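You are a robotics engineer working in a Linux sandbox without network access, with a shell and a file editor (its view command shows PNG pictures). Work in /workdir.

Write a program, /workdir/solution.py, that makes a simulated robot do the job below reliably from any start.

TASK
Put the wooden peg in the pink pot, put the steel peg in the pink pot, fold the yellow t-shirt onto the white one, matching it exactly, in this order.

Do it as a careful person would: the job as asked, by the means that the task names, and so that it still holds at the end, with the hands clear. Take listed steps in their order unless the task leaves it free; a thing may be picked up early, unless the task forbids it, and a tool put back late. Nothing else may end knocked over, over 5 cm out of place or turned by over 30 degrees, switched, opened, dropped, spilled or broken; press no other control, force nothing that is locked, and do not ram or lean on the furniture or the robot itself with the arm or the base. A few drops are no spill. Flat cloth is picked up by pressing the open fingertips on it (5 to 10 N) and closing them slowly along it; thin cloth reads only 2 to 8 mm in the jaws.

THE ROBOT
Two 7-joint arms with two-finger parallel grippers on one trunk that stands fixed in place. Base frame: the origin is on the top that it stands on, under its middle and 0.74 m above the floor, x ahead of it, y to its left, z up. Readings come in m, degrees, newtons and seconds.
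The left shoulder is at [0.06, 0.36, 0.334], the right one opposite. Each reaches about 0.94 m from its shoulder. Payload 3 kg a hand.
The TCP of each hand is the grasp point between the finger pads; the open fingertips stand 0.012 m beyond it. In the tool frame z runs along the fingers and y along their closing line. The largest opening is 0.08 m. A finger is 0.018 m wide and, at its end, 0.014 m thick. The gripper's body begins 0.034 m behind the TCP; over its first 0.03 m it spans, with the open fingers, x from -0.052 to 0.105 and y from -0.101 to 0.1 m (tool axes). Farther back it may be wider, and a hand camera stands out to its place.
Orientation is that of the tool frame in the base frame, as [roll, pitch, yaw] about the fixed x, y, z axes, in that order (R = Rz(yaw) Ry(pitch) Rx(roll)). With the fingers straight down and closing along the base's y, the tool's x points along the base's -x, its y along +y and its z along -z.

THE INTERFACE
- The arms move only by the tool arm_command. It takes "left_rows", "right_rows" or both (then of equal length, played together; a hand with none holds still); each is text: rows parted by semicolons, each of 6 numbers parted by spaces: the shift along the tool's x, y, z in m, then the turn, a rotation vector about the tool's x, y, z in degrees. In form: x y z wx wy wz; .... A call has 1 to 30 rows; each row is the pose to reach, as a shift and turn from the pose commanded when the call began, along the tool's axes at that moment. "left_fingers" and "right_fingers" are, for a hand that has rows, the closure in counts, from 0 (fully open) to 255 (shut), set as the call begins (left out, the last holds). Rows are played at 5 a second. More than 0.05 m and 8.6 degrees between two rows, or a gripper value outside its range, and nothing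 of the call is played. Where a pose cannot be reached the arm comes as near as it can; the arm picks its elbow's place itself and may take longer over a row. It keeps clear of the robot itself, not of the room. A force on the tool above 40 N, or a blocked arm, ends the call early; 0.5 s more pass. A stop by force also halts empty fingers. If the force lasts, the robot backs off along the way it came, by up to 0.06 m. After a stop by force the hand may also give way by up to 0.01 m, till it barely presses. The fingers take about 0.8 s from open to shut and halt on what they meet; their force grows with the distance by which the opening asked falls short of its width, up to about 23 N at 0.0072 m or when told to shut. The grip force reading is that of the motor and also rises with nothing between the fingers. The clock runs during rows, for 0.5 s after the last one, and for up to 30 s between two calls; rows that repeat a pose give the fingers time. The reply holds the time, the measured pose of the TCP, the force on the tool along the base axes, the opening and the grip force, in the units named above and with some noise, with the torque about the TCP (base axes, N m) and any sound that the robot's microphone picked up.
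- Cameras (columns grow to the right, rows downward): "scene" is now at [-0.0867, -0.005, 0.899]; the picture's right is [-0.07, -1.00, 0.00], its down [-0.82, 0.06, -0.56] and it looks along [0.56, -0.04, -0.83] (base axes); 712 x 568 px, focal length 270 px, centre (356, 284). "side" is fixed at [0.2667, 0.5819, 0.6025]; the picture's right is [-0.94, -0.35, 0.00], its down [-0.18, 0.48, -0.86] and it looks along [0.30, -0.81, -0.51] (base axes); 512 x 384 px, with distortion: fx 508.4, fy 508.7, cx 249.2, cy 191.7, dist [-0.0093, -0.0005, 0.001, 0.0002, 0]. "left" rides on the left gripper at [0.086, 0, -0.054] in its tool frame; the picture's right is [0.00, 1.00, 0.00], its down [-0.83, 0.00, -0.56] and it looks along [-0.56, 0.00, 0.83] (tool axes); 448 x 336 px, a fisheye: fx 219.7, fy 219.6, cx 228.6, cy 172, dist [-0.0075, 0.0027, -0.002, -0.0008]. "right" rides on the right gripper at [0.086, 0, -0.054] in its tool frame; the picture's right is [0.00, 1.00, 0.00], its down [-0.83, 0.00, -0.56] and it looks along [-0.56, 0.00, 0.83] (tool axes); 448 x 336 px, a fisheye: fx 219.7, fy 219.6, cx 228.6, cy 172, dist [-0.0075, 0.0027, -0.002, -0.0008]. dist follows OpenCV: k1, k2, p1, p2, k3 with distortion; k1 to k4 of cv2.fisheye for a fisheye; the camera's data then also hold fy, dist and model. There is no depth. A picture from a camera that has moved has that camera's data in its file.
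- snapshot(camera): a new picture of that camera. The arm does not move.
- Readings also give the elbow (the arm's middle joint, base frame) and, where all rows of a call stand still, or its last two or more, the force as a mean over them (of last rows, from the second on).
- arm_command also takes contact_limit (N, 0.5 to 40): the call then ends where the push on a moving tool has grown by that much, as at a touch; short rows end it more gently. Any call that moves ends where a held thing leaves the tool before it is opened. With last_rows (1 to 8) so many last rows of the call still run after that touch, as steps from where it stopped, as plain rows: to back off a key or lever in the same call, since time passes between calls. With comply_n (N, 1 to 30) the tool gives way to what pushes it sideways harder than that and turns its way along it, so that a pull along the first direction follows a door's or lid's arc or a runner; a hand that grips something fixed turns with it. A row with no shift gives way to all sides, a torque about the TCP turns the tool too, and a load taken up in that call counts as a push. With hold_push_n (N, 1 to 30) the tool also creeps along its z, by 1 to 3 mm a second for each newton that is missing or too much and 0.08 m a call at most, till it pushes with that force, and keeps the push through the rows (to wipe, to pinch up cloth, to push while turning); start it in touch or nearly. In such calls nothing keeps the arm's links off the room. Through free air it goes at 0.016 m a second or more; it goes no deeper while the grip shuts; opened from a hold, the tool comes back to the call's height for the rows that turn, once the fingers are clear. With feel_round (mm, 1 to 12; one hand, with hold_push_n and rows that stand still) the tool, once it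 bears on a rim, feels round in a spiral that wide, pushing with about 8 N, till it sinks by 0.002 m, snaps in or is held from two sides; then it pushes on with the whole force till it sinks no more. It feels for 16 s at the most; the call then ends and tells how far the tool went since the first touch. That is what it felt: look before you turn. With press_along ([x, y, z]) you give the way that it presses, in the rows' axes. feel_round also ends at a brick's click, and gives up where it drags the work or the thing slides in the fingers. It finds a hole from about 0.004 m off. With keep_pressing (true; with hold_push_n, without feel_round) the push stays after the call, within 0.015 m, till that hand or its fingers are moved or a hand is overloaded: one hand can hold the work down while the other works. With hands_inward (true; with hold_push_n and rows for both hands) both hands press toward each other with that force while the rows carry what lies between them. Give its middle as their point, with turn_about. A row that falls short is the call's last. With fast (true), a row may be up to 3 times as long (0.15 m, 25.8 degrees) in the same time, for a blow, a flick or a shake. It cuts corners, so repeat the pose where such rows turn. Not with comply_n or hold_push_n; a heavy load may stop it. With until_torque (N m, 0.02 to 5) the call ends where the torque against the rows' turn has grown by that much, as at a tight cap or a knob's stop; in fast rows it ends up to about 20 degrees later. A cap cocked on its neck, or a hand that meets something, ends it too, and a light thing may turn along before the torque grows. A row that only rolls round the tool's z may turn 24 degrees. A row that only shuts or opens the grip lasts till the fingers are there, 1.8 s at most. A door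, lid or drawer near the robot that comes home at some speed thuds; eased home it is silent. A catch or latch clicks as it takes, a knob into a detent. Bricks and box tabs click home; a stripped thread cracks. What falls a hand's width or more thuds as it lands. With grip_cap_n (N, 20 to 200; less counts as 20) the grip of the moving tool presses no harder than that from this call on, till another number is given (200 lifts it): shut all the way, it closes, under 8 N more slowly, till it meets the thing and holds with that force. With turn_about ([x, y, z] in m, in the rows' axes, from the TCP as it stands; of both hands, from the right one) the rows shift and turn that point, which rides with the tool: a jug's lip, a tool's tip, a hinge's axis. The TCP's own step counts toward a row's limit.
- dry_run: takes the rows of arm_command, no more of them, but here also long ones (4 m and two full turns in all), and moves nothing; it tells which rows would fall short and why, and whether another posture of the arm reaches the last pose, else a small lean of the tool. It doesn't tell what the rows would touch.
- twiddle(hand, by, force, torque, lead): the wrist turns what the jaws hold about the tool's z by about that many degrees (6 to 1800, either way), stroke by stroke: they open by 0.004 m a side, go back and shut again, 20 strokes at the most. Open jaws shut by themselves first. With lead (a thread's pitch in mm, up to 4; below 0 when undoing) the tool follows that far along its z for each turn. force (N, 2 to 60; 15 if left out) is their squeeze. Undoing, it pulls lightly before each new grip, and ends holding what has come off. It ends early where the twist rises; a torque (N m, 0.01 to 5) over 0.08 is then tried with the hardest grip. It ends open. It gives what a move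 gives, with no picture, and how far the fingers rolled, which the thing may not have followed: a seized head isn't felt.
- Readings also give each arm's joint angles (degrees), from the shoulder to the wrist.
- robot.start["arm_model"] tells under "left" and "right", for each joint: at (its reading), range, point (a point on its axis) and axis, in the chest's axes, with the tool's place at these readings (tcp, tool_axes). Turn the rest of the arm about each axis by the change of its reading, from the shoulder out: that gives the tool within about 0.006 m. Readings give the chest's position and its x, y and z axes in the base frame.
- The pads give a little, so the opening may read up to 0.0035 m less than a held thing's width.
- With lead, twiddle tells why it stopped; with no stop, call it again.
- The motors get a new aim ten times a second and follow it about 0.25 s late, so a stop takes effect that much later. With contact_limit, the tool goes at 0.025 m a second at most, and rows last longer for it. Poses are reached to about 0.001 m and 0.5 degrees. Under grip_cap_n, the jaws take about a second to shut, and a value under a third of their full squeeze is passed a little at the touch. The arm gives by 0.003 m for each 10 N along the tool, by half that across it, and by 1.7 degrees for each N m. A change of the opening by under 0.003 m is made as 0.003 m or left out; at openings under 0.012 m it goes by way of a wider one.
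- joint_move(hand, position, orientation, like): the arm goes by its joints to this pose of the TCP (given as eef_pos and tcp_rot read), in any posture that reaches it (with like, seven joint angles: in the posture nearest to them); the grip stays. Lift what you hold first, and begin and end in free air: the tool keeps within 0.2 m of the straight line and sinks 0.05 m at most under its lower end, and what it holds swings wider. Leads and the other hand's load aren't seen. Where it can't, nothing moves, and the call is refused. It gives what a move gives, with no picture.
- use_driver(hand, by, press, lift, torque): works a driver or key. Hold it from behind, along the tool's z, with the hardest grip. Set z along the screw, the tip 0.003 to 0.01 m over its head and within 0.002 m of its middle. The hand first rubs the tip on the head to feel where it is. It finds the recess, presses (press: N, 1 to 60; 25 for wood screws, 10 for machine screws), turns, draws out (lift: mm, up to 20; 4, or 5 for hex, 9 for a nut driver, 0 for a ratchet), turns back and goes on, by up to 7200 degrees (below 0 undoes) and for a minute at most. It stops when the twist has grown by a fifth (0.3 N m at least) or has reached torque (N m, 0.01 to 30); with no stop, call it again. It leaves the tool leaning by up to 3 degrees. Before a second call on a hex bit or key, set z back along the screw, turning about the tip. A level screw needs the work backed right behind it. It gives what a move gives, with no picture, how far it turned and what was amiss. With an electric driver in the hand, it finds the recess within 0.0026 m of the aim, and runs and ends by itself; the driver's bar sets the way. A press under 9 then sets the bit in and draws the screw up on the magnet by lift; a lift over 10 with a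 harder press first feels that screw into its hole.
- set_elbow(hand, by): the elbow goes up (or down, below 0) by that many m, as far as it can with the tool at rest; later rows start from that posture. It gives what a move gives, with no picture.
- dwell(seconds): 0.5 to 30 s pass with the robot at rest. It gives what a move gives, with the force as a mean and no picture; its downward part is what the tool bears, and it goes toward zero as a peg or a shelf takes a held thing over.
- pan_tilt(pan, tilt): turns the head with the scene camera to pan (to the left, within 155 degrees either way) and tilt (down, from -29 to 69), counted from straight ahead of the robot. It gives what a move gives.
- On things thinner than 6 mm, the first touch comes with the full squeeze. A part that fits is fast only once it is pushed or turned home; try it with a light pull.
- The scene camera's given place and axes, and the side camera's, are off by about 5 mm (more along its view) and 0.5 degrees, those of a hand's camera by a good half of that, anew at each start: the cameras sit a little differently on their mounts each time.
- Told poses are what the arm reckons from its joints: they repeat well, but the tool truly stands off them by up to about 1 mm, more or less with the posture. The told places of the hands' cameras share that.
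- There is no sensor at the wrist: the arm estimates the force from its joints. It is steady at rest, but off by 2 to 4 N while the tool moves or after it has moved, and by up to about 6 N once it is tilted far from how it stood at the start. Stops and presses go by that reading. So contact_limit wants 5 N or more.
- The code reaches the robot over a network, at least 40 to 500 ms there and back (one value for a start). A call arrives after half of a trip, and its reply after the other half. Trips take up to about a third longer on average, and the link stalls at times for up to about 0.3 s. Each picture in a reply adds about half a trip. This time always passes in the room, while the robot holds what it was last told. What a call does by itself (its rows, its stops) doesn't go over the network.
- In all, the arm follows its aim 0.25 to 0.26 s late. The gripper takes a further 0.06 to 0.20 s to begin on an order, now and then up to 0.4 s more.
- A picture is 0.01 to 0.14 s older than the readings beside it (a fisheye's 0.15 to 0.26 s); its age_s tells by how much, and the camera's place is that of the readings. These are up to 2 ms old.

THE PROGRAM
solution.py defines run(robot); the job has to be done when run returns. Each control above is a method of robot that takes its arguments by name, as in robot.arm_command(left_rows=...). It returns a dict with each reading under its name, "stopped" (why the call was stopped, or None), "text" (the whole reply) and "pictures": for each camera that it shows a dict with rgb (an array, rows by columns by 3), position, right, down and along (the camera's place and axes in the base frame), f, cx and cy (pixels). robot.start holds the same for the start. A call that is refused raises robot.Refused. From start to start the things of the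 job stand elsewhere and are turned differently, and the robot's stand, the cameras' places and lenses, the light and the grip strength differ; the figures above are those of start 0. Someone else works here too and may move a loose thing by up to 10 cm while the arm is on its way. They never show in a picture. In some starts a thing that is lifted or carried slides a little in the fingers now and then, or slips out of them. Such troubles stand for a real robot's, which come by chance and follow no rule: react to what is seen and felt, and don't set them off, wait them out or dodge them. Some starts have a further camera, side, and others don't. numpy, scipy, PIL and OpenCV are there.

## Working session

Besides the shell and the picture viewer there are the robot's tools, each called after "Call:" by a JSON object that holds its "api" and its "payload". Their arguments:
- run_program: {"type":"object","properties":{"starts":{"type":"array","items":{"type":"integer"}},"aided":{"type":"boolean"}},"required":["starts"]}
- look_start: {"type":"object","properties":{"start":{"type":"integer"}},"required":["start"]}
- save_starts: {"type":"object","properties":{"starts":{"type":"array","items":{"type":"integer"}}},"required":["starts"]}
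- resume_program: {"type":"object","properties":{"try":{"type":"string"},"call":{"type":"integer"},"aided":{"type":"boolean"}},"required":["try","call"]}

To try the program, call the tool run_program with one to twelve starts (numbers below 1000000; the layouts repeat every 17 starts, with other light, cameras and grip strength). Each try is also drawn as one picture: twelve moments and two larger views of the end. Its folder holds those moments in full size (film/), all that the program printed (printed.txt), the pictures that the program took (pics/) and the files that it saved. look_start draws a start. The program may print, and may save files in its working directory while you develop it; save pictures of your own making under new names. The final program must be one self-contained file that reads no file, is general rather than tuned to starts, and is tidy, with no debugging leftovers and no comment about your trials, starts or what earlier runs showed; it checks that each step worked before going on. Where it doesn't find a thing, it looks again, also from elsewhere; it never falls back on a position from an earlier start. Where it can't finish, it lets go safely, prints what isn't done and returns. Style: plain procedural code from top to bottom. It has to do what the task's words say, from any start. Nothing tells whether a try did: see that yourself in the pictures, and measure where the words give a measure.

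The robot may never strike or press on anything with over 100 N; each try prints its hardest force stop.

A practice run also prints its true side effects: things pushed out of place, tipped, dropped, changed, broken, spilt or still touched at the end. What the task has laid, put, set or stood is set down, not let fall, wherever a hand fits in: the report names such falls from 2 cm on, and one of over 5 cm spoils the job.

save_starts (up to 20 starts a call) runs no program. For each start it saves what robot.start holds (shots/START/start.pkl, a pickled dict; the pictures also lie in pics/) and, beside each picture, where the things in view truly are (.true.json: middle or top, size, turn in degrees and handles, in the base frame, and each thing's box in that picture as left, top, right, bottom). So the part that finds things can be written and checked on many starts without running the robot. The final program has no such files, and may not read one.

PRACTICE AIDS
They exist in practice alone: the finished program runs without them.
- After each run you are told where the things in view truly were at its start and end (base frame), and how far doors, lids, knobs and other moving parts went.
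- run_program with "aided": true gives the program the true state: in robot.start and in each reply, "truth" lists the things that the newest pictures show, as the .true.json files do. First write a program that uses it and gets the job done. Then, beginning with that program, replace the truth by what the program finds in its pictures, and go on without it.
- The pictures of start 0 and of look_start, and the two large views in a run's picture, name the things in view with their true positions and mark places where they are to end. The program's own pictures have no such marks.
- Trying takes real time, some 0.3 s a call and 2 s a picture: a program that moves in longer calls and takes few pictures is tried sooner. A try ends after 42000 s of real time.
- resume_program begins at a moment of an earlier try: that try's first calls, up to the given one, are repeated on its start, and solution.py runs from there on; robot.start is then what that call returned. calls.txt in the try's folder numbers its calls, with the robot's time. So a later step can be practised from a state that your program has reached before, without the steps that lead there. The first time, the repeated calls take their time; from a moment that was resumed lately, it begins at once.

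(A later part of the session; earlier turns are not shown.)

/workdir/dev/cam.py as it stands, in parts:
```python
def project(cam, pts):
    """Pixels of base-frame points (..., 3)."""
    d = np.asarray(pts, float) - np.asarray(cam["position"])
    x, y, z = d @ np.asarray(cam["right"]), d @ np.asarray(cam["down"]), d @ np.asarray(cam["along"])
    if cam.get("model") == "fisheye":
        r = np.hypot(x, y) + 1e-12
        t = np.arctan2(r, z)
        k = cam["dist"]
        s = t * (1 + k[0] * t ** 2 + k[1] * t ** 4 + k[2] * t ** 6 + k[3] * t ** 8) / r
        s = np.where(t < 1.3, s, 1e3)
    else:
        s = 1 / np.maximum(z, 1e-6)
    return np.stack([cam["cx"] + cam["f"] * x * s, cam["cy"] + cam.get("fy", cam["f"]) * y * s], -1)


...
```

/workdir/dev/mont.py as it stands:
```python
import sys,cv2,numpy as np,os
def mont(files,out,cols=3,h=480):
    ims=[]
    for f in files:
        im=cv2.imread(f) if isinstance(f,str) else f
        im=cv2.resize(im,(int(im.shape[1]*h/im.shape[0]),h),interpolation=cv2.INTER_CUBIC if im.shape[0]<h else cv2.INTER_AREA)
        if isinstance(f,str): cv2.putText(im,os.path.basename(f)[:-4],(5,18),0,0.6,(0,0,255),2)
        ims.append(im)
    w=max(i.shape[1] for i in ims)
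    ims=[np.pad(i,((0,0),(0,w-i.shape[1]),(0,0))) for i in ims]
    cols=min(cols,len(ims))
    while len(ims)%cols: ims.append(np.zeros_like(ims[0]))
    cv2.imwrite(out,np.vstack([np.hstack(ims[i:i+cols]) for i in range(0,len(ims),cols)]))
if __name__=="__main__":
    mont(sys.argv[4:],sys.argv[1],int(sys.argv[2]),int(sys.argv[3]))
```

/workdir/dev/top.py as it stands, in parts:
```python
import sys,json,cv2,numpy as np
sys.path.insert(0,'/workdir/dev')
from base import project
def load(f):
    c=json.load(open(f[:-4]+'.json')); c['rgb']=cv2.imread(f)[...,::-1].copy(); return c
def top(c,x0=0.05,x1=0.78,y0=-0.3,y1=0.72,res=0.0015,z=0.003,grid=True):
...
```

```bash
cd /workdir && cat > dev/seq.py <<'E'
import sys,glob; sys.path.insert(0,'/workdir/dev')
from top import *
from mont import mont
ims=[]
N=int(sys.argv[2]); skip=int(sys.argv[3])
for s in sys.argv[4:]:
    fs=sorted(glob.glob(f'runs/{s}/pics/*_left.png'))[skip:]
    row=[]
    for f in fs[-N:]:
        c=load(f); p=c['position']
        im=top(c,x0=p[0]-0.32,x1=p[0]+0.32,y0=p[1]-0.32,y1=p[1]+0.32,res=0.0018,z=0.05 if p[1]>0.4 else 0.005); cv2.putText(im,s+' '+f.split('/')[-1][:3],(25,18),0,0.5,(0,0,255),1); row.append(cv2.resize(im,(355,355)))
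    while len(row)<N: row.append(np.zeros_like(row[0]))
    ims+=row
mont(ims,sys.argv[1],N,min(355,1980//N))
E
python3 dev/seq.py v/m.png 7 3 006_start8 006_start25 006_start4 006_start14 006_start2 006_start5; for k in 8 25 14 5; do echo == $k; cut -c1-200 runs/006_start$k/log.txt | grep -v "^\(heap\|open\|flat\|side\|aside\) area"; done
```

```text
== 8
8 {'a': 28, 'home': (0.268, -0.005), 'touch': 0.43, 'crease': 0.086, 'down': 0.0, 'over': 0.015, 'W': 0.05, 'bite': 0.03, 'arc': 0.75, 'type': 'B', 'how': 'low'}
[heap] t=5.8 real=17 | l 0.520 0.109 0.489 -90 -21 0 F[-0.4, -0.2, -0.4] w0.0800 | r 0.450 -0.300 0.300 -0 -0 0 F[0.4, 0.8, 1.6] w0.0800
tips {'left': array([0.46399999, 0.278     ]), 'right': array([0.58399999, 0.064     ])} 119.28142870631359
[pressed] t=11.3 real=53 | l 0.472 0.266 0.015 -61 0 -0 F[-3.3, 0.6, 14.8] w0.0501 | r 0.577 0.077 0.015 119 0 -0 F[-2.2, 0.2, 7.5] w0.0499
[carried] t=20.5 real=452 | l 0.370 0.321 0.379 -90 -1 -9 F[0.8, 0.1, -0.1] w0.0030 | r 0.370 -0.040 0.379 90 0 0 F[1.4, 1.7, 0.3] w0.0039
[stretched] t=22.9 real=520 | l 0.370 0.365 0.380 -90 -0 -10 F[-0.7, -1.9, 2.0] w0.0030 | r 0.370 -0.085 0.380 90 -0 0 F[-0.3, 2.1, 0.4] w0.0039
[open] t=32.0 real=676 | l 0.500 0.079 0.489 -90 -21 0 F[-0.6, -0.1, 0.9] w0.0796 | r 0.450 -0.300 0.300 90 -0 0 F[-1.7, 2.4, 0.0] w0.0501
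[pressed] t=36.5 real=707 | l 0.384 0.300 0.015 -93 0 0 F[-2.5, 0.6, 13.7] w0.0345 | r 0.367 0.012 0.015 87 0 -0 F[-2.7, 0.2, 15.3] w0.0350
[carried] t=42.7 real=867 | l 0.570 0.319 0.480 -62 0 10 F[-0.9, 0.3, -0.4] w0.0032 | r 0.706 0.065 0.480 118 2 -34 F[0.2, 1.5, -0.3] w0.0032
print pixels 117 [315 223]
[laid] t=47.4 real=997 | l 0.202 0.122 0.024 -62 -19 -1 F[-1.5, 1.1, 0.8] w0.0032 | r 0.336 -0.133 0.025 118 -0 0 F[-0.1, 1.8, 0.1] w0.0032
[flat] t=58.5 real=1156 | l 0.445 0.029 0.489 -90 -21 -0 F[-1.3, -0.2, 0.8] w0.0800 | r 0.450 -0.300 0.300 118 -0 -0 F[-0.2, 1.2, 0.0] w0.0304
frame [ 0.25621208 -0.01321411] 28.721546038747757 0.4114432608973008 {'score': np.float64(0.9951024287841835), 'angle': np.float64(28.0), 'middle': array([ 0.25551782, -0.01190841]), 'corners': array
       [ 0.33042624, -0.15339059]])}
[pressed] t=63.8 real=1191 | l 0.422 0.304 0.016 -151 -0 1 F[-3.3, 1.6, 13.7] w0.0345 | r 0.189 0.135 0.015 29 0 -0 F[0.2, -1.0, 13.4] w0.0354
[folded] t=67.5 real=1289 | l 0.522 0.120 0.022 -151 0 0 F[-1.6, 1.1, 1.7] w0.0021 | r 0.255 0.017 0.023 29 0 0 F[-0.2, 2.0, 5.6] w0.0018
[side] t=73.2 real=1376 | l 0.444 0.029 0.489 -90 -21 0 F[0.6, 0.1, 0.1] w0.0798 | r 0.450 -0.300 0.300 29 -0 0 F[-0.1, 1.1, 1.5] w0.0299
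[pressed] t=77.5 real=1415 | l 0.596 -0.056 0.017 -151 -0 0 F[-2.5, 0.3, 10.7] w0.0357 | r 0.327 -0.136 0.015 29 0 0 F[-1.3, -0.2, 12.9] w0.0347
[folded] t=81.1 real=1527 | l 0.495 0.128 0.024 -152 -0 0 F[-0.2, -0.6, 6.8] w0.0030 | r 0.281 -0.053 0.022 29 0 0 F[0.0, 0.7, 2.0] w0.0023
[side] t=87.8 real=1669 | l 0.444 0.028 0.489 -90 -21 0 F[0.1, 0.4, 1.6] w0.0798 | r 0.450 -0.300 0.300 29 0 -0 F[0.9, 2.1, 0.4] w0.0301
[pressed] t=93.9 real=1715 | l 0.571 0.247 0.016 -61 0 -0 F[-1.5, 1.1, 11.9] w0.0499 | r 0.632 0.127 0.016 119 -0 0 F[-0.8, 0.5, 7.5] w0.0504
[folded] t=99.0 real=1845 | l 0.229 0.051 0.030 -61 -0 0 F[-0.9, 0.6, 3.8] w0.0018 | r 0.296 -0.067 0.030 119 0 0 F[-0.8, 1.9, 0.5] w0.0000
   resync left [-0.109  0.052 -0.162 23.2   17.     0.2  ]
   resync right [-0.114  0.183 -0.12   0.078 -0.     0.1  ]
packet area 0.0430 print 0.0000 {'centre': [0.334, 0.061, 0.015], 'corners': [[0.32, 0.175, 0.008], [0.183, 0.021, 0.012], [0.303, -0.102, 0.009], [0.458, 0.055, 0.024]], 'top_z': 0.061, 'own_corners'
[packet] t=103.0 real=1918 | l 0.235 0.026 0.177 -67 -4 0 F[-2.4, 0.1, 0.0] w0.0800 | r 0.336 -0.117 0.180 119 -0 0 F[-0.4, 1.4, 1.0] w0.0299
packet [0.32406145 0.04262936] 45.72154603874776 0.22463671966610987 0.19520995798049867
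[pressed] t=108.8 real=1956 | l 0.254 0.111 0.018 46 -0 -5 F[-1.5, 1.2, 17.1] w0.0499 | r 0.335 -0.117 0.179 119 -0 0 F[-0.2, 1.2, 1.0] w0.0299
[carried] t=117.6 real=2216 | l 0.557 0.479 0.084 6 -0 -0 F[-0.8, -1.2, 0.8] w0.0021 | r 0.335 -0.117 0.179 119 -0 0 F[-0.2, 1.3, 1.0] w0.0299
[placed] t=119.8 real=2276 | l 0.543 0.605 0.069 6 -0 -0 F[-0.8, -2.2, 1.0] w0.0021 | r 0.335 -0.117 0.179 119 -0 0 F[-0.2, 1.3, 1.1] w0.0299
end area 0.0374 print 0.0000 {'centre': [0.547, 0.46, 0.028], 'corners': [[0.54, 0.612, 0.071], [0.408, 0.398, 0.008], [0.529, 0.266, 0.008], [0.644, 0.388, 0.011]], 'top_z': 0.086, 'own_corners': [[0
[end] t=126.3 real=2359 | l 0.552 0.467 0.338 -90 -21 -0 F[-0.1, 1.3, 0.7] w0.0800 | r 0.449 -0.300 0.299 119 -0 0 F[0.0, 0.6, -0.1] w0.0299
{'name': 'folded white t-shirt', 'centre': [0.539, 0.62, 0.031], 'size': [0.189, 0.229, 0.021], 'yaw': 99.0, 'tilt': 0, 'foot_top_z': [0.021, 0.042]}
== 25
25 {'a': 28, 'home': (0.268, -0.005), 'touch': 0.43, 'crease': 0.086, 'down': 0.015, 'over': 0.015, 'W': 0.04, 'bite': 0.022, 'arc': 0.75, 'type': 'B', 'how': 'high'}
[heap] t=6.7 real=21 | l 0.519 0.109 0.489 -90 -21 0 F[0.2, 0.0, 0.8] w0.0801 | r 0.450 -0.300 0.300 0 -0 -0 F[0.4, 1.3, 0.6] w0.0801
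tips {'left': array([0.46599999, 0.28      ]), 'right': array([0.58600003, 0.07      ])} 119.74488830226393
[pressed] t=12.5 real=63 | l 0.474 0.268 0.016 -60 0 -0 F[-1.7, 0.8, 9.6] w0.0500 | r 0.580 0.083 0.016 120 -0 -1 F[0.9, 0.2, 7.6] w0.0500
[carried] t=18.4 real=367 | l 0.370 0.320 0.380 -90 -1 -9 F[-0.9, -0.8, -1.3] w0.0032 | r 0.370 -0.040 0.380 90 -0 -0 F[1.3, 3.5, -0.2] w0.0046
[stretched] t=21.2 real=602 | l 0.370 0.365 0.380 -90 0 -10 F[0.6, -3.2, 0.7] w0.0032 | r 0.370 -0.084 0.380 90 -0 -0 F[-0.5, 1.7, -1.0] w0.0046
[open] t=31.6 real=834 | l 0.500 0.079 0.489 -90 -21 -0 F[-0.9, 0.9, -0.1] w0.0801 | r 0.450 -0.300 0.300 90 -0 -0 F[-0.4, 1.4, 1.2] w0.0497
[pressed] t=36.3 real=861 | l 0.373 0.246 0.015 -85 -0 0 F[-1.4, -0.4, 4.6] w0.0350 | r 0.398 -0.041 0.014 95 0 -0 F[-1.2, 2.3, 5.8] w0.0347
[carried] t=42.0 real=1015 | l 0.572 0.320 0.480 -62 -0 10 F[-0.1, -0.4, -0.1] w0.0035 | r 0.707 0.066 0.480 118 2 -34 F[0.5, 0.2, -1.0] w0.0028
print pixels 94 [294 236]
[laid] t=46.5 real=1124 | l 0.200 0.123 0.025 -62 -19 -1 F[-0.1, 0.2, -0.2] w0.0035 | r 0.336 -0.133 0.025 118 -0 0 F[0.6, 1.2, 0.4] w0.0024
[flat] t=52.7 real=1186 | l 0.445 0.029 0.488 -90 -21 -0 F[-2.0, 1.4, -1.1] w0.0798 | r 0.450 -0.300 0.300 118 -0 0 F[0.5, -0.5, -0.3] w0.0297
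frame [ 0.25534942 -0.0076911 ] 28.940555471168015 0.4267693714321787 {'score': np.float64(0.9949896436341983), 'angle': np.float64(28.0), 'middle': array([ 0.25635116, -0.00957508]), 'corners': array
       [ 0.33175957, -0.14739059]])}
[pressed] t=58.4 real=1225 | l 0.470 0.329 0.015 -151 -0 1 F[-4.0, -1.6, 12.2] w0.0350 | r 0.195 0.142 0.014 29 0 -0 F[0.5, 0.4, 5.6] w0.0347
[folded] t=62.1 real=1323 | l 0.550 0.153 0.022 -151 0 0 F[-1.4, -0.7, 0.1] w0.0018 | r 0.257 0.027 0.021 29 -0 0 F[0.2, -0.4, 2.2] w0.0021
[side] t=68.2 real=1424 | l 0.444 0.029 0.489 -90 -21 -0 F[-0.6, 0.6, -0.2] w0.0798 | r 0.450 -0.300 0.300 29 -0 0 F[0.2, 1.2, -0.8] w0.0301
[pressed] t=72.8 real=1465 | l 0.623 -0.028 0.017 -151 -0 0 F[-2.4, 0.5, 9.2] w0.0353 | r 0.336 -0.136 0.014 29 -0 0 F[-1.8, -2.1, 11.0] w0.0350
[folded] t=76.6 real=1581 | l 0.512 0.141 0.023 -151 -0 0 F[0.4, -1.1, 3.3] w0.0028 | r 0.280 -0.037 0.022 29 -0 0 F[0.8, 0.0, 3.2] w0.0024
[side] t=82.5 real=1694 | l 0.444 0.028 0.489 -90 -21 0 F[1.0, -0.5, -1.3] w0.0798 | r 0.450 -0.300 0.300 29 -0 0 F[0.1, 0.6, 0.3] w0.0304
[pressed] t=89.1 real=1739 | l 0.579 0.269 0.016 -61 0 -0 F[-3.8, 1.1, 13.6] w0.0403 | r 0.646 0.150 0.016 119 -0 0 F[-1.3, 0.7, 7.8] w0.0395
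[folded] t=94.7 real=1826 | l 0.221 0.056 0.030 -61 0 0 F[-0.6, 0.2, 0.4] w0.0000 | r 0.287 -0.064 0.030 119 0 -0 F[-1.2, -0.1, 0.8] w0.0000
   resync left [-0.105  0.045 -0.147 21.1   15.6   -0.1  ]
   resync right [-0.094  0.162 -0.101 -0.241 -0.1    0.2  ]
packet area 0.0665 print 0.0000 {'centre': [0.446, 0.106, 0.008], 'corners': [[0.575, 0.271, 0.004], [0.21, 0.065, 0.012], [0.301, -0.092, 0.002], [0.656, 0.166, 0.002]], 'top_z': 0.038, 'own_corners'
[packet] t=100.2 real=1887 | l 0.237 0.025 0.192 -69 -5 -0 F[-1.5, 0.1, 0.3] w0.0798 | r 0.356 -0.138 0.199 119 -0 0 F[0.6, 1.4, -1.6] w0.0301
packet [0.41376397 0.09179797] 32.94055547116801 0.3785682512890357 0.17982851435281016
   stopped: stopped in row 20 (left hand): the force on the tool passed its limit at 40 N (the readings are from after the stop); the commanded pose is now the measured one
[pressed] t=106.4 real=1919 | l 0.364 0.169 0.016 33 0 -5 F[-1.2, 0.2, 2.1] w0.0500 | r 0.356 -0.138 0.199 119 -0 0 F[0.8, 1.1, 0.1] w0.0301
[carried] t=115.1 real=2163 | l 0.558 0.478 0.170 6 -0 -0 F[-0.6, -1.8, -0.5] w0.0038 | r 0.356 -0.138 0.199 119 -0 0 F[0.4, 1.7, 0.1] w0.0301
[placed] t=118.1 real=2238 | l 0.546 0.597 0.069 6 0 -0 F[-0.7, -0.6, 0.7] w0.0038 | r 0.356 -0.138 0.199 119 -0 0 F[0.3, 1.6, 0.0] w0.0301
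end area 0.0401 print 0.0000 {'centre': [0.575, 0.484, 0.044], 'corners': [[0.52, 0.599, 0.05], [0.409, 0.428, 0.008], [0.709, 0.381, 0.002], [0.736, 0.502, -0.014]], 'top_z': 0.086, 'own_corners': [[
[end] t=125.0 real=2317 | l 0.553 0.467 0.339 -90 -21 -0 F[-1.1, 0.6, -0.3] w0.0798 | r 0.450 -0.300 0.300 119 -0 0 F[-0.1, 2.0, 1.2] w0.0301
{'name': 'folded white t-shirt', 'centre': [0.549, 0.554, 0.031], 'size': [0.189, 0.229, 0.021], 'yaw': 97.0, 'tilt': 0, 'foot_top_z': [0.021, 0.042]}
== 14
14 {'a': 28, 'home': (0.268, -0.005), 'touch': 0.39, 'crease': 0.086, 'down': 0.03, 'over': 0.015, 'W': 0.05, 'bite': 0.03, 'arc': 0.75, 'type': 'B', 'how': 'walk'}
[heap] t=6.5 real=19 | l 0.519 0.109 0.489 -90 -21 0 F[-0.4, 0.7, -1.4] w0.0800 | r 0.450 -0.300 0.300 -0 -0 -0 F[0.8, -1.3, 0.5] w0.0800
tips {'left': array([0.46200001, 0.27599999]), 'right': array([0.58399999, 0.066     ])} 120.15454441504697
[pressed] t=11.9 real=61 | l 0.470 0.264 0.015 -60 -0 -0 F[-1.5, 3.1, 7.6] w0.0499 | r 0.578 0.079 0.016 120 0 -0 F[-0.6, -2.5, 8.4] w0.0499
[carried] t=21.0 real=463 | l 0.370 0.321 0.380 -90 -1 -9 F[-0.9, -0.8, -1.1] w0.0038 | r 0.370 -0.040 0.379 90 0 0 F[-0.1, -0.5, -0.5] w0.0038
[stretched] t=23.4 real=533 | l 0.370 0.365 0.380 -90 0 -10 F[-1.4, 0.3, -1.2] w0.0038 | r 0.370 -0.085 0.380 90 0 0 F[0.0, 2.4, -0.1] w0.0038
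[open] t=32.5 real=702 | l 0.499 0.079 0.489 -90 -21 0 F[0.1, 0.5, 0.1] w0.0797 | r 0.450 -0.300 0.299 90 0 0 F[0.2, 0.4, -0.5] w0.0493
[pressed] t=37.0 real=735 | l 0.382 0.302 0.016 -92 0 0 F[-1.5, -0.6, 3.2] w0.0346 | r 0.374 0.017 0.016 88 0 -0 F[-1.6, -1.8, 12.7] w0.0352
[carried] t=42.5 real=874 | l 0.571 0.319 0.480 -62 -0 10 F[-2.1, 1.3, -0.2] w0.0022 | r 0.706 0.066 0.480 118 2 -34 F[-0.5, -0.3, 0.4] w0.0022
print pixels 38 [246 289]
[laid] t=46.6 real=980 | l 0.200 0.122 0.025 -62 -19 -1 F[-1.1, -1.3, -0.1] w0.0022 | r 0.335 -0.132 0.025 118 -0 0 F[1.3, 1.2, 1.0] w0.0022
[flat] t=52.6 real=1046 | l 0.444 0.028 0.489 -90 -21 -0 F[-2.5, 0.3, -0.1] w0.0797 | r 0.450 -0.300 0.300 118 -0 0 F[0.7, -0.2, -0.7] w0.0304
frame [ 0.25534119 -0.01953754] 30.41167858578271 0.40840199097707625 {'score': np.float64(0.9926991729813592), 'angle': np.float64(30.0), 'middle': array([ 0.25406859, -0.01733333]), 'corners': array
       [ 0.33090192, -0.15109808]])}
[pressed] t=57.9 real=1085 | l 0.438 0.303 0.015 -150 -0 1 F[-2.1, 0.1, 12.1] w0.0355 | r 0.183 0.130 0.016 30 0 -0 F[0.1, -2.3, 10.4] w0.0355
[folded] t=61.5 real=1174 | l 0.504 0.130 0.022 -150 -0 0 F[-1.3, 1.0, 1.5] w0.0022 | r 0.254 0.008 0.022 30 -0 -0 F[0.7, 0.4, 0.8] w0.0000
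[side] t=67.0 real=1249 | l 0.443 0.028 0.489 -90 -21 0 F[-1.5, -0.2, 1.9] w0.0800 | r 0.450 -0.300 0.300 30 -0 0 F[0.3, 0.0, -0.4] w0.0301
[pressed] t=71.3 real=1284 | l 0.593 -0.062 0.017 -150 -0 -0 F[-2.6, 2.7, 11.7] w0.0358 | r 0.330 -0.144 0.016 30 0 0 F[1.3, -1.7, 11.1] w0.0346
[folded] t=74.9 real=1389 | l 0.453 0.116 0.024 -150 -0 0 F[-0.6, 0.2, 3.0] w0.0026 | r 0.278 -0.057 0.022 30 0 -0 F[-0.2, -0.4, 1.2] w0.0019
[side] t=85.6 real=1655 | l 0.444 0.028 0.488 -90 -21 0 F[-0.5, -0.4, -0.2] w0.0797 | r 0.450 -0.300 0.300 30 -0 -0 F[-0.3, 0.7, -0.9] w0.0301
[pressed] t=91.2 real=1694 | l 0.543 0.238 0.016 -60 0 -0 F[-1.0, 2.3, 8.8] w0.0496 | r 0.627 0.130 0.017 120 -0 0 F[-1.6, -0.6, 10.7] w0.0502
[folded] t=96.0 real=1830 | l 0.236 0.073 0.030 -60 0 0 F[-1.2, -0.9, 0.4] w0.0029 | r 0.291 -0.052 0.031 120 0 0 F[-0.4, 0.0, 1.8] w0.0029
   resync left [-0.092  0.066 -0.145 21.9   13.5    0.2  ]
   resync right [-0.098  0.177 -0.107 -0.012  0.1    0.2  ]
packet area 0.0478 print 0.0072 {'centre': [0.33, 0.04, 0.013], 'corners': [[0.348, 0.175, 0.014], [0.177, 0.109, 0.004], [0.282, -0.101, 0.002], [0.454, -0.005, 0.01]], 'top_z': 0.049, 'own_corners':
[packet] t=100.0 real=1904 | l 0.249 0.036 0.193 -68 -8 0 F[0.1, -0.2, 0.6] w0.0797 | r 0.352 -0.123 0.193 120 0 0 F[-0.8, 0.4, -0.2] w0.0298
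packet [0.31436444 0.05373581] 27.41167858578271 0.19712370735353146 0.2502765801667111
   stopped: stopped in row 18 (left hand): the force on the tool passed its limit at 40 N (the readings are from after the stop); the commanded pose is now the measured one
[pressed] t=105.0 real=1931 | l 0.256 0.165 0.016 -152 0 5 F[-1.4, -0.4, -0.2] w0.0496 | r 0.352 -0.122 0.192 120 -0 0 F[-0.7, 0.3, 0.2] w0.0298
   resync left [-0.25  0.    0.   34.2  -0.1  -0.2 ]
[carried] t=108.9 real=2028 | l 0.318 0.194 0.035 -161 -0 -0 F[-2.0, 1.5, 0.0] w0.0022 | r 0.352 -0.122 0.192 120 -0 0 F[-0.7, 0.2, 0.2] w0.0298
   resync left [-2.48e-01 -1.40e-01  5.00e-03  1.43e+01 -1.00e-01 -2.00e-01]
[placed] t=109.9 real=2056 | l 0.318 0.194 0.035 -161 -0 -0 F[-2.2, 1.3, 0.0] w0.0022 | r 0.352 -0.122 0.192 120 -0 0 F[-0.7, 0.4, 0.4] w0.0298
   resync left [ 0.     0.    -0.097 -0.1   -8.75  10.124]
   resync left [-2.49e-01 -6.90e-02 -2.93e-01 -7.08e+01  2.13e+01 -4.00e-01]
   resync right [-0.084  0.163 -0.097 -0.1   -0.1    0.2  ]
== 5
5 {'a': 28, 'home': (0.268, -0.005), 'touch': 0.43, 'crease': 0.086, 'down': 0.015, 'over': 0.015, 'W': 0.05, 'bite': 0.03, 'arc': 0.9, 'type': 'A', 'how': 'low'}
[heap] t=6.7 real=22 | l 0.520 0.109 0.489 -90 -21 0 F[-1.1, -1.7, -2.6] w0.0800 | r 0.450 -0.300 0.299 -0 -0 -0 F[-0.2, -1.6, -1.0] w0.0800
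tips {'left': array([0.44800001, 0.27599999]), 'right': array([0.56999999, 0.064     ])} 119.9192055918654
[pressed] t=12.4 real=64 | l 0.456 0.264 0.015 -60 0 0 F[-2.2, -2.3, 7.8] w0.0497 | r 0.564 0.077 0.016 120 -0 -1 F[-0.2, -3.3, 7.9] w0.0498
[carried] t=21.7 real=444 | l 0.370 0.320 0.380 -90 -1 -9 F[-0.1, -2.3, -1.0] w0.0029 | r 0.370 -0.040 0.379 90 -0 -0 F[-1.0, -1.4, -1.1] w0.0030
[stretched] t=24.2 real=522 | l 0.370 0.365 0.380 -90 0 -9 F[-2.1, -3.1, -0.8] w0.0029 | r 0.370 -0.085 0.380 90 -0 -0 F[-0.9, -1.9, -1.8] w0.0030
[open] t=34.3 real=711 | l 0.500 0.079 0.489 -90 -21 -0 F[-1.4, -0.3, -1.1] w0.0796 | r 0.450 -0.300 0.300 90 0 -0 F[0.3, -1.7, -0.2] w0.0501
[pressed] t=38.9 real=745 | l 0.344 0.260 0.015 -89 0 0 F[-4.2, -0.2, 8.0] w0.0346 | r 0.349 -0.011 0.015 91 0 -0 F[-1.9, -1.4, 8.6] w0.0348
   stopped: stopped in row 5 (left hand): the force on the tool passed its limit at 48 N (the readings are from after the stop); the commanded pose is now the measured one
[carried] t=40.5 real=785 | l 0.358 0.261 0.015 -89 0 0 F[0.2, 0.7, 6.6] w0.0020 | r 0.363 -0.009 0.015 91 0 -0 F[-0.3, -4.0, 1.9] w0.0018
print pixels 0 [283 238]
[aside] t=51.0 real=1051 | l 0.605 0.019 0.021 -180 0 0 F[-0.3, -1.3, 0.0] w0.0020 | r 0.333 0.020 0.021 0 -0 0 F[0.2, -2.1, 0.7] w0.0017
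[aside] t=57.4 real=1129 | l 0.470 0.118 0.488 -90 -21 0 F[0.0, -1.9, -2.1] w0.0796 | r 0.450 -0.300 0.299 0 -0 0 F[-1.0, -1.9, 0.4] w0.0296
[pressed] t=62.5 real=1165 | l 0.603 0.012 0.016 -181 -0 0 F[-2.7, -1.6, 6.6] w0.0357 | r 0.322 0.019 0.015 -1 -0 0 F[-0.3, -2.5, 6.5] w0.0345
[carried] t=70.7 real=1358 | l 0.573 0.316 0.480 -62 0 10 F[-2.7, -1.9, 0.2] w0.0031 | r 0.705 0.069 0.479 118 2 -34 F[1.3, -4.8, 0.1] w0.0023
print pixels 0 [282 238]
[laid] t=76.0 real=1497 | l 0.202 0.118 0.025 -62 -18 -1 F[-0.4, 0.0, 0.0] w0.0031 | r 0.334 -0.128 0.025 118 -0 0 F[-0.6, -2.7, 0.7] w0.0023
[flat] t=82.2 real=1566 | l 0.444 0.028 0.489 -90 -21 0 F[-1.6, -1.0, -1.4] w0.0798 | r 0.451 -0.300 0.299 118 -0 -0 F[1.4, -1.8, 0.2] w0.0303
frame [ 0.23883575 -0.00365564] 24.913976572622648 0.42615334435104824 {'score': np.float64(1.0010155893716017), 'angle': np.float64(26.0), 'middle': array([ 0.23997028, -0.00598178]), 'corners': arra
       [ 0.3122854 , -0.14734483]])}
[pressed] t=87.7 real=1604 | l 0.456 0.322 0.015 -155 0 1 F[-3.9, 0.2, 11.2] w0.0350 | r 0.184 0.143 0.015 25 0 -0 F[0.7, -3.8, 10.3] w0.0354
[folded] t=92.2 real=1717 | l 0.535 0.117 0.022 -155 0 0 F[-0.5, -1.6, 0.2] w0.0023 | r 0.234 0.033 0.022 25 -0 -0 F[-1.0, -1.5, 1.9] w0.0017
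[side] t=98.1 real=1803 | l 0.444 0.028 0.488 -90 -21 -0 F[-1.0, 0.4, -2.2] w0.0800 | r 0.450 -0.300 0.299 25 -0 -0 F[0.5, -3.2, 0.6] w0.0296
   resync left [-0.015  0.007  0.146  5.186 -1.7    0.2  ]
   resync right [-0.    -0.     0.118 -0.014 -0.    -0.   ]
[pressed] t=101.4 real=1811 | l 0.595 -0.061 0.159 -150 -2 0 F[-2.2, -1.9, -0.2] w0.0350 | r 0.319 -0.138 0.130 25 -0 -0 F[0.7, -1.5, -1.0] w0.0347
```

View /workdir/v/m.png

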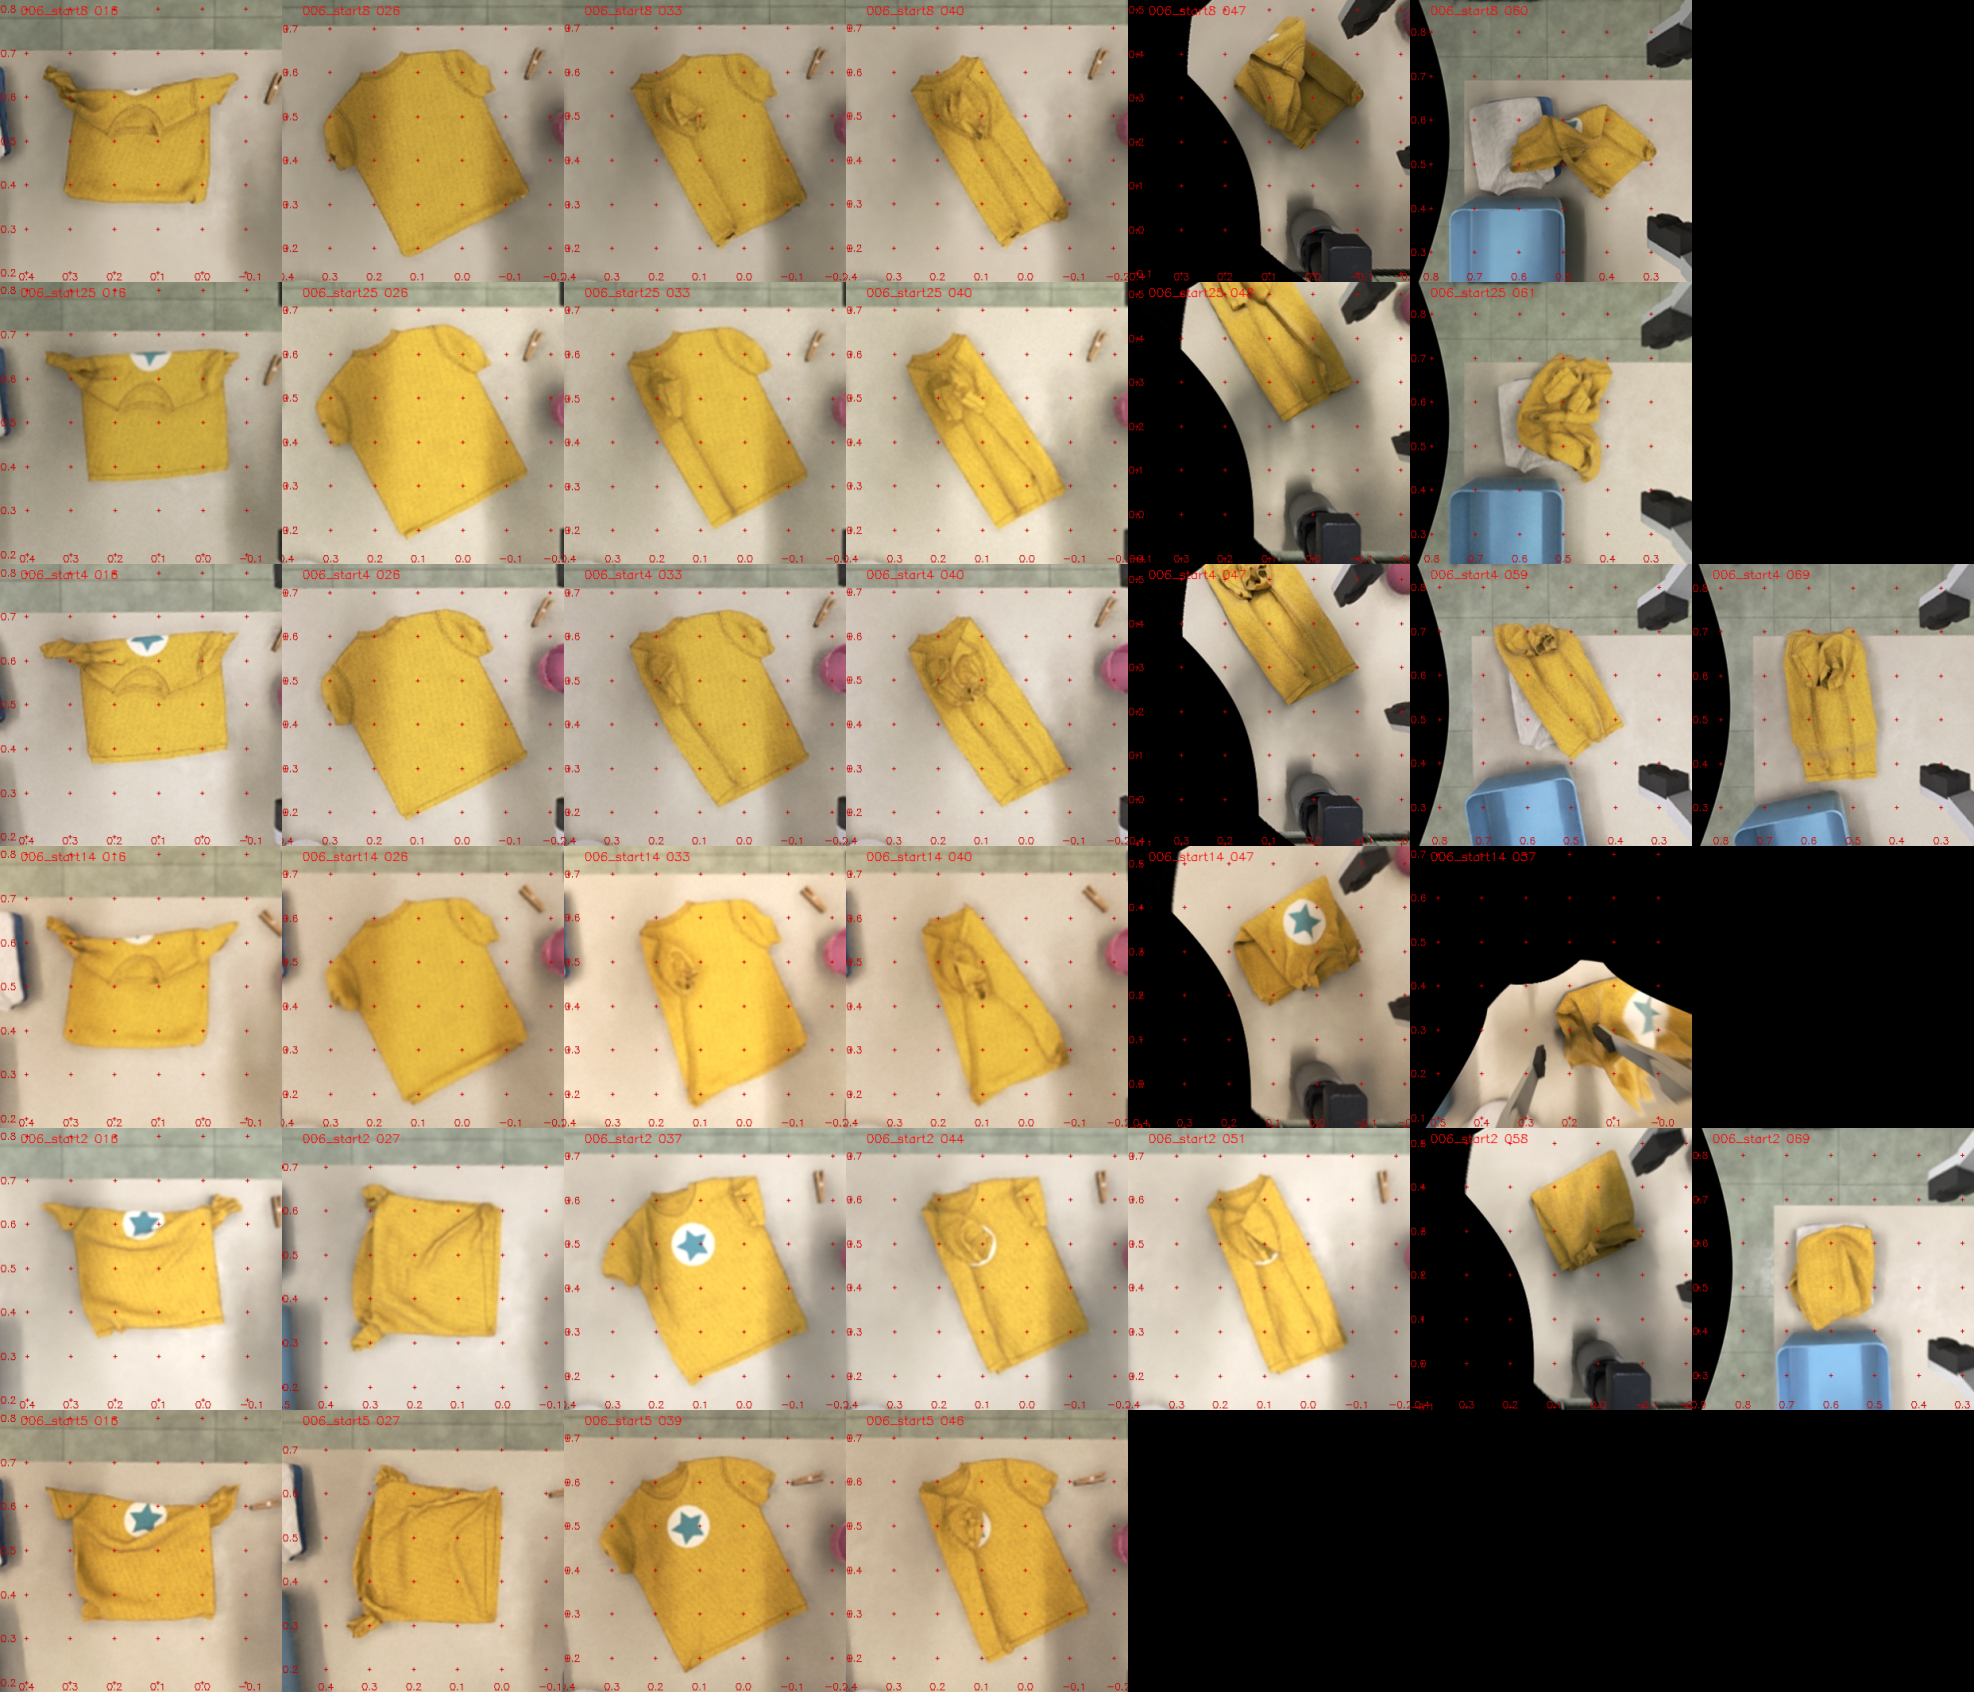

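```bash
cd /workdir && ls runs/006_start5 runs/006_start5/film; tail -4 runs/006_start5/calls.txt | cut -c1-400; echo; cut -c1-200 runs/006_start4/log.txt | tail -16; grep -n "pile\|white" runs/006_start2/log.txt | cut -c1-200; tail -12 runs/006_start2/log.txt | cut -c1-200; ls runs/006_start4/pics | tail -30; cat runs/006_start4/pics/002_left.true.json 2>/dev/null| head -c 800
```

```text
runs/006_start5:
calls.txt
film
film.png
log.txt
pics
printed.txt
solution.py

runs/006_start5/film:
00_0s.png
01_12s.png
02_22s.png
03_31s.png
04_41s.png
05_50s.png
06_63s.png
07_69s.png
08_76s.png
09_88s.png
10_95s.png
11_102s.png
31 95.1 s arm_command
32 98.1 s arm_command
33 98.3 s snapshot
34 101.4 s arm_command

   resync left [-0.099  0.051 -0.154 23.1   16.1   -0.1  ]
   resync right [-0.104  0.185 -0.121  0.207 -0.3   -0.   ]
packet area 0.0675 print 0.0000 {'centre': [0.44, 0.1, 0.008], 'corners': [[0.562, 0.263, 0.01], [0.209, 0.056, 0.003], [0.292, -0.098, 0.015], [0.646, 0.122, 0.006]], 'top_z': 0.04, 'own_corners': [[
[packet] t=98.2 real=1760 | l 0.246 0.027 0.185 -67 -5 -0 F[-1.6, 2.8, 0.3] w0.0799 | r 0.346 -0.115 0.179 120 -0 -0 F[3.4, 0.0, 0.1] w0.0300
packet [0.41591147 0.08839117] 33.19322535142953 0.3854299538840144 0.17889584050191212
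[pressed] t=101.9 real=1792 | l 0.508 0.233 0.017 -17 0 -5 F[0.7, 2.5, 8.4] w0.0500 | r 0.345 -0.115 0.179 120 -0 -0 F[3.5, 0.2, 0.2] w0.0300
[carried] t=108.1 real=1951 | l 0.558 0.581 0.080 0 0 -0 F[-0.2, 0.3, 0.8] w0.0036 | r 0.345 -0.115 0.179 120 -0 -0 F[3.5, 0.2, 0.2] w0.0300
[placed] t=110.3 real=2023 | l 0.691 0.650 0.070 -40 -0 0 F[0.0, 1.2, 0.8] w0.0036 | r 0.345 -0.115 0.179 120 -0 -0 F[3.5, 0.2, 0.2] w0.0300
first area 0.0477 print 0.0000 {'centre': [0.617, 0.542, 0.022], 'corners': [[0.732, 0.696, -0.02], [0.399, 0.496, 0.029], [0.475, 0.359, 0.013], [0.741, 0.54, -0.021]], 'top_z': 0.066, 'own_corners':
[first] t=115.5 real=2120 | l 0.533 0.486 0.339 -90 -21 -0 F[0.8, 2.3, 1.1] w0.0797 | r 0.450 -0.301 0.299 120 0 0 F[1.9, -1.1, 0.0] w0.0300
[pressed] t=118.5 real=2144 | l 0.424 0.499 0.058 -99 -0 4 F[0.5, -0.8, 8.4] w0.0496 | r 0.450 -0.301 0.299 120 0 0 F[2.4, -1.5, 0.2] w0.0300
[carried] t=120.8 real=2210 | l 0.414 0.500 0.075 -98 -0 0 F[1.6, -0.6, -0.5] w0.0043 | r 0.450 -0.301 0.299 120 0 0 F[2.4, -1.5, 0.2] w0.0300
[placed] t=122.7 real=2270 | l 0.350 0.589 0.070 -120 0 -0 F[0.1, -0.5, 0.4] w0.0043 | r 0.450 -0.301 0.299 120 0 0 F[2.5, -1.6, 0.2] w0.0300
end area 0.0592 print 0.0000 {'centre': [0.548, 0.553, 0.036], 'corners': [[0.71, 0.659, 0.007], [0.336, 0.613, 0.011], [0.346, 0.432, 0.012], [0.732, 0.494, -0.01]], 'top_z': 0.077, 'own_corners': [[
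[end] t=127.7 real=2322 | l 0.534 0.485 0.339 -90 -21 0 F[-2.7, 2.7, 0.4] w0.0799 | r 0.450 -0.302 0.299 120 0 0 F[2.7, -1.6, 0.3] w0.0300
{'name': 'folded white t-shirt', 'centre': [0.547, 0.546, 0.031], 'size': [0.189, 0.229, 0.021], 'yaw': 100.0, 'tilt': 0, 'foot_top_z': [0.021, 0.042]}
44:{'name': 'folded white t-shirt', 'centre': [0.541, 0.594, 0.031], 'size': [0.189, 0.229, 0.021], 'yaw': 92.0, 'tilt': 0, 'foot_top_z': [0.021, 0.042]}
[folded] t=121.0 real=2228 | l 0.234 0.062 0.030 -64 0 -0 F[1.4, -2.2, 1.7] w0.0018 | r 0.290 -0.063 0.031 116 -0 -0 F[0.4, -1.3, 4.9] w0.0029
   resync left [-0.09   0.058 -0.15  19.9   15.5   -0.   ]
   resync right [-0.092  0.162 -0.101 -0.049  0.2    0.   ]
packet area 0.0391 print 0.0000 {'centre': [0.336, 0.03, 0.015], 'corners': [[0.371, 0.155, 0.019], [0.211, 0.086, 0.012], [0.285, -0.092, 0.002], [0.455, -0.011, 0.026]], 'top_z': 0.045, 'own_corners
[packet] t=125.1 real=2305 | l 0.243 0.031 0.189 -70 -6 -0 F[1.3, -0.3, -1.5] w0.0800 | r 0.358 -0.138 0.199 116 0 0 F[-0.4, -0.1, 0.6] w0.0298
packet [0.33553186 0.02757342] 24.348967865593327 0.19661880760944525 0.2067149653369851
[pressed] t=128.3 real=2334 | l 0.420 0.065 0.016 -66 0 -5 F[-0.5, -0.8, 6.1] w0.0598 | r 0.358 -0.137 0.199 116 0 -0 F[-0.5, 0.2, 0.2] w0.0298
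[carried] t=140.6 real=2586 | l 0.583 0.594 0.113 -88 0 0 F[-1.0, 0.0, -0.6] w0.0040 | r 0.358 -0.137 0.199 116 0 -0 F[-0.4, -0.5, 0.6] w0.0298
[placed] t=142.3 real=2639 | l 0.622 0.595 0.068 -88 0 -0 F[-0.4, -1.5, -0.4] w0.0040 | r 0.358 -0.137 0.199 116 0 -0 F[-0.6, -0.1, 0.6] w0.0298
end area 0.0343 print 0.0000 {'centre': [0.533, 0.592, 0.061], 'corners': [[0.602, 0.672, 0.054], [0.429, 0.654, 0.065], [0.445, 0.52, 0.046], [0.631, 0.518, 0.067]], 'top_z': 0.088, 'own_corners': [[
[end] t=147.3 real=2726 | l 0.542 0.533 0.337 -90 -21 0 F[1.4, 0.7, -0.8] w0.0800 | r 0.450 -0.300 0.300 116 -0 0 F[-0.7, -0.4, 0.0] w0.0298
{'name': 'folded white t-shirt', 'centre': [0.541, 0.594, 0.031], 'size': [0.189, 0.229, 0.021], 'yaw': 92.0, 'tilt': 0, 'foot_top_z': [0.021, 0.042]}
021_scene.json
021_scene.png
026_left.json
026_left.png
033_left.json
033_left.png
040_left.json
040_left.png
047_left.json
047_left.png
052_scene.json
052_scene.png
053_side.json
053_side.png
055_side.json
055_side.png
059_left.json
059_left.png
062_scene.json
062_scene.png
063_side.json
063_side.png
065_side.json
065_side.png
069_left.json
069_left.png
070_side.json
070_side.png
071_scene.json
071_scene.png
```

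View /workdir/runs/006_start4/film.png

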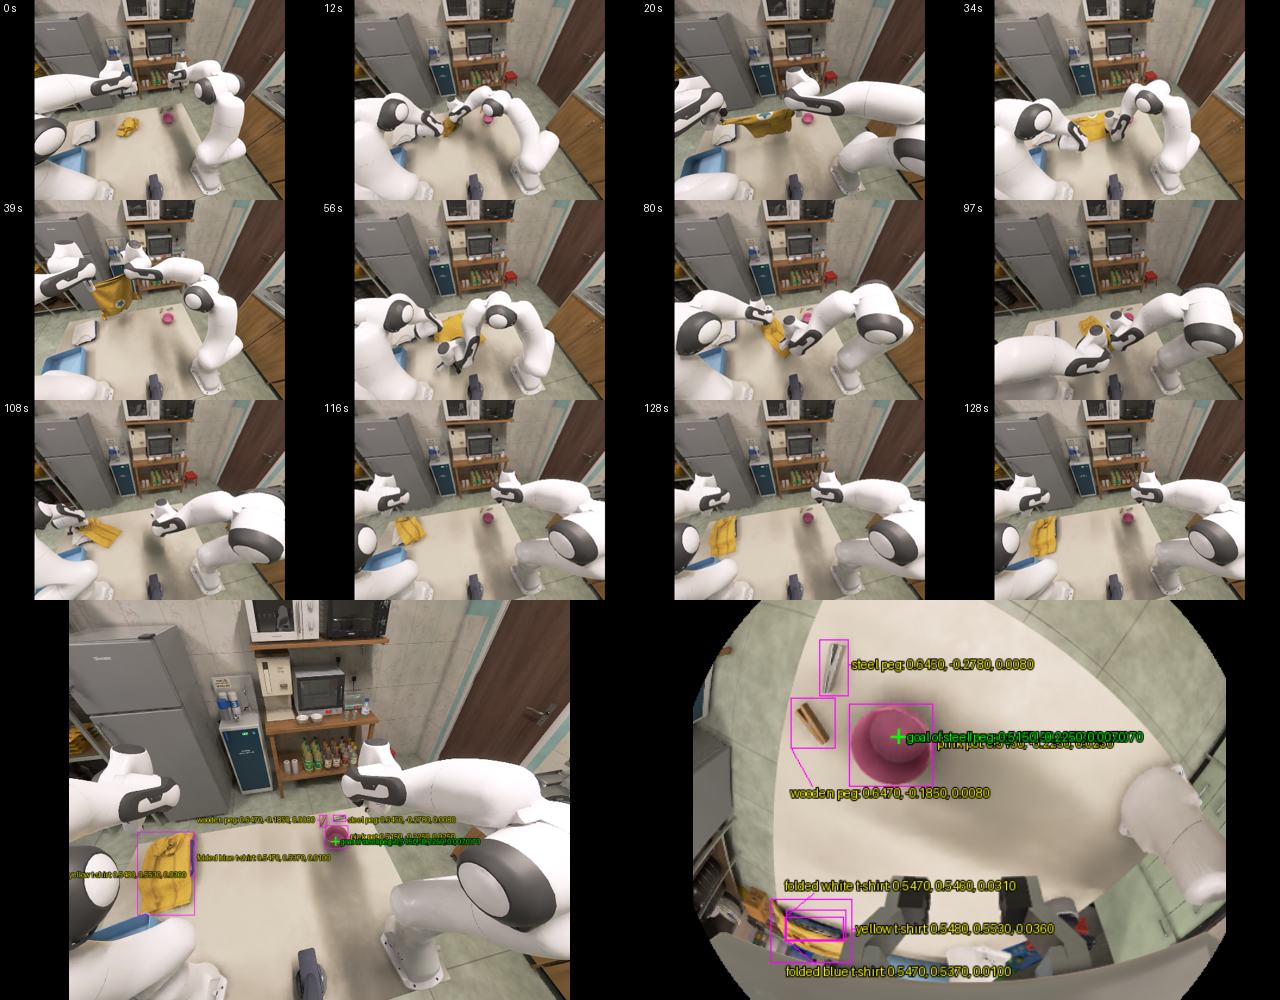

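```bash
cd /workdir && python3 - <<'E'
import sys; sys.path.insert(0,'dev')
from top import *; from mont import mont
ims=[]
for f in ['006_start25/pics/026_left','006_start25/pics/033_left','006_start25/pics/040_left','006_start4/pics/040_left']:
    ims.append(top(load('runs/'+f+'.png'),0.35,0.72,-0.08,0.36,0.0008))
for f in ['006_start4/pics/053_side','006_start4/pics/055_side','006_start4/pics/069_left','006_start14/pics/047_left','006_start2/pics/058_left','006_start2/pics/069_left','006_start8/pics/047_left','006_start4/pics/047_left']:
    ims.append('runs/'+f+'.png')
mont(ims,'v/m.png',4,370)
E
```

```text
(no output)
```

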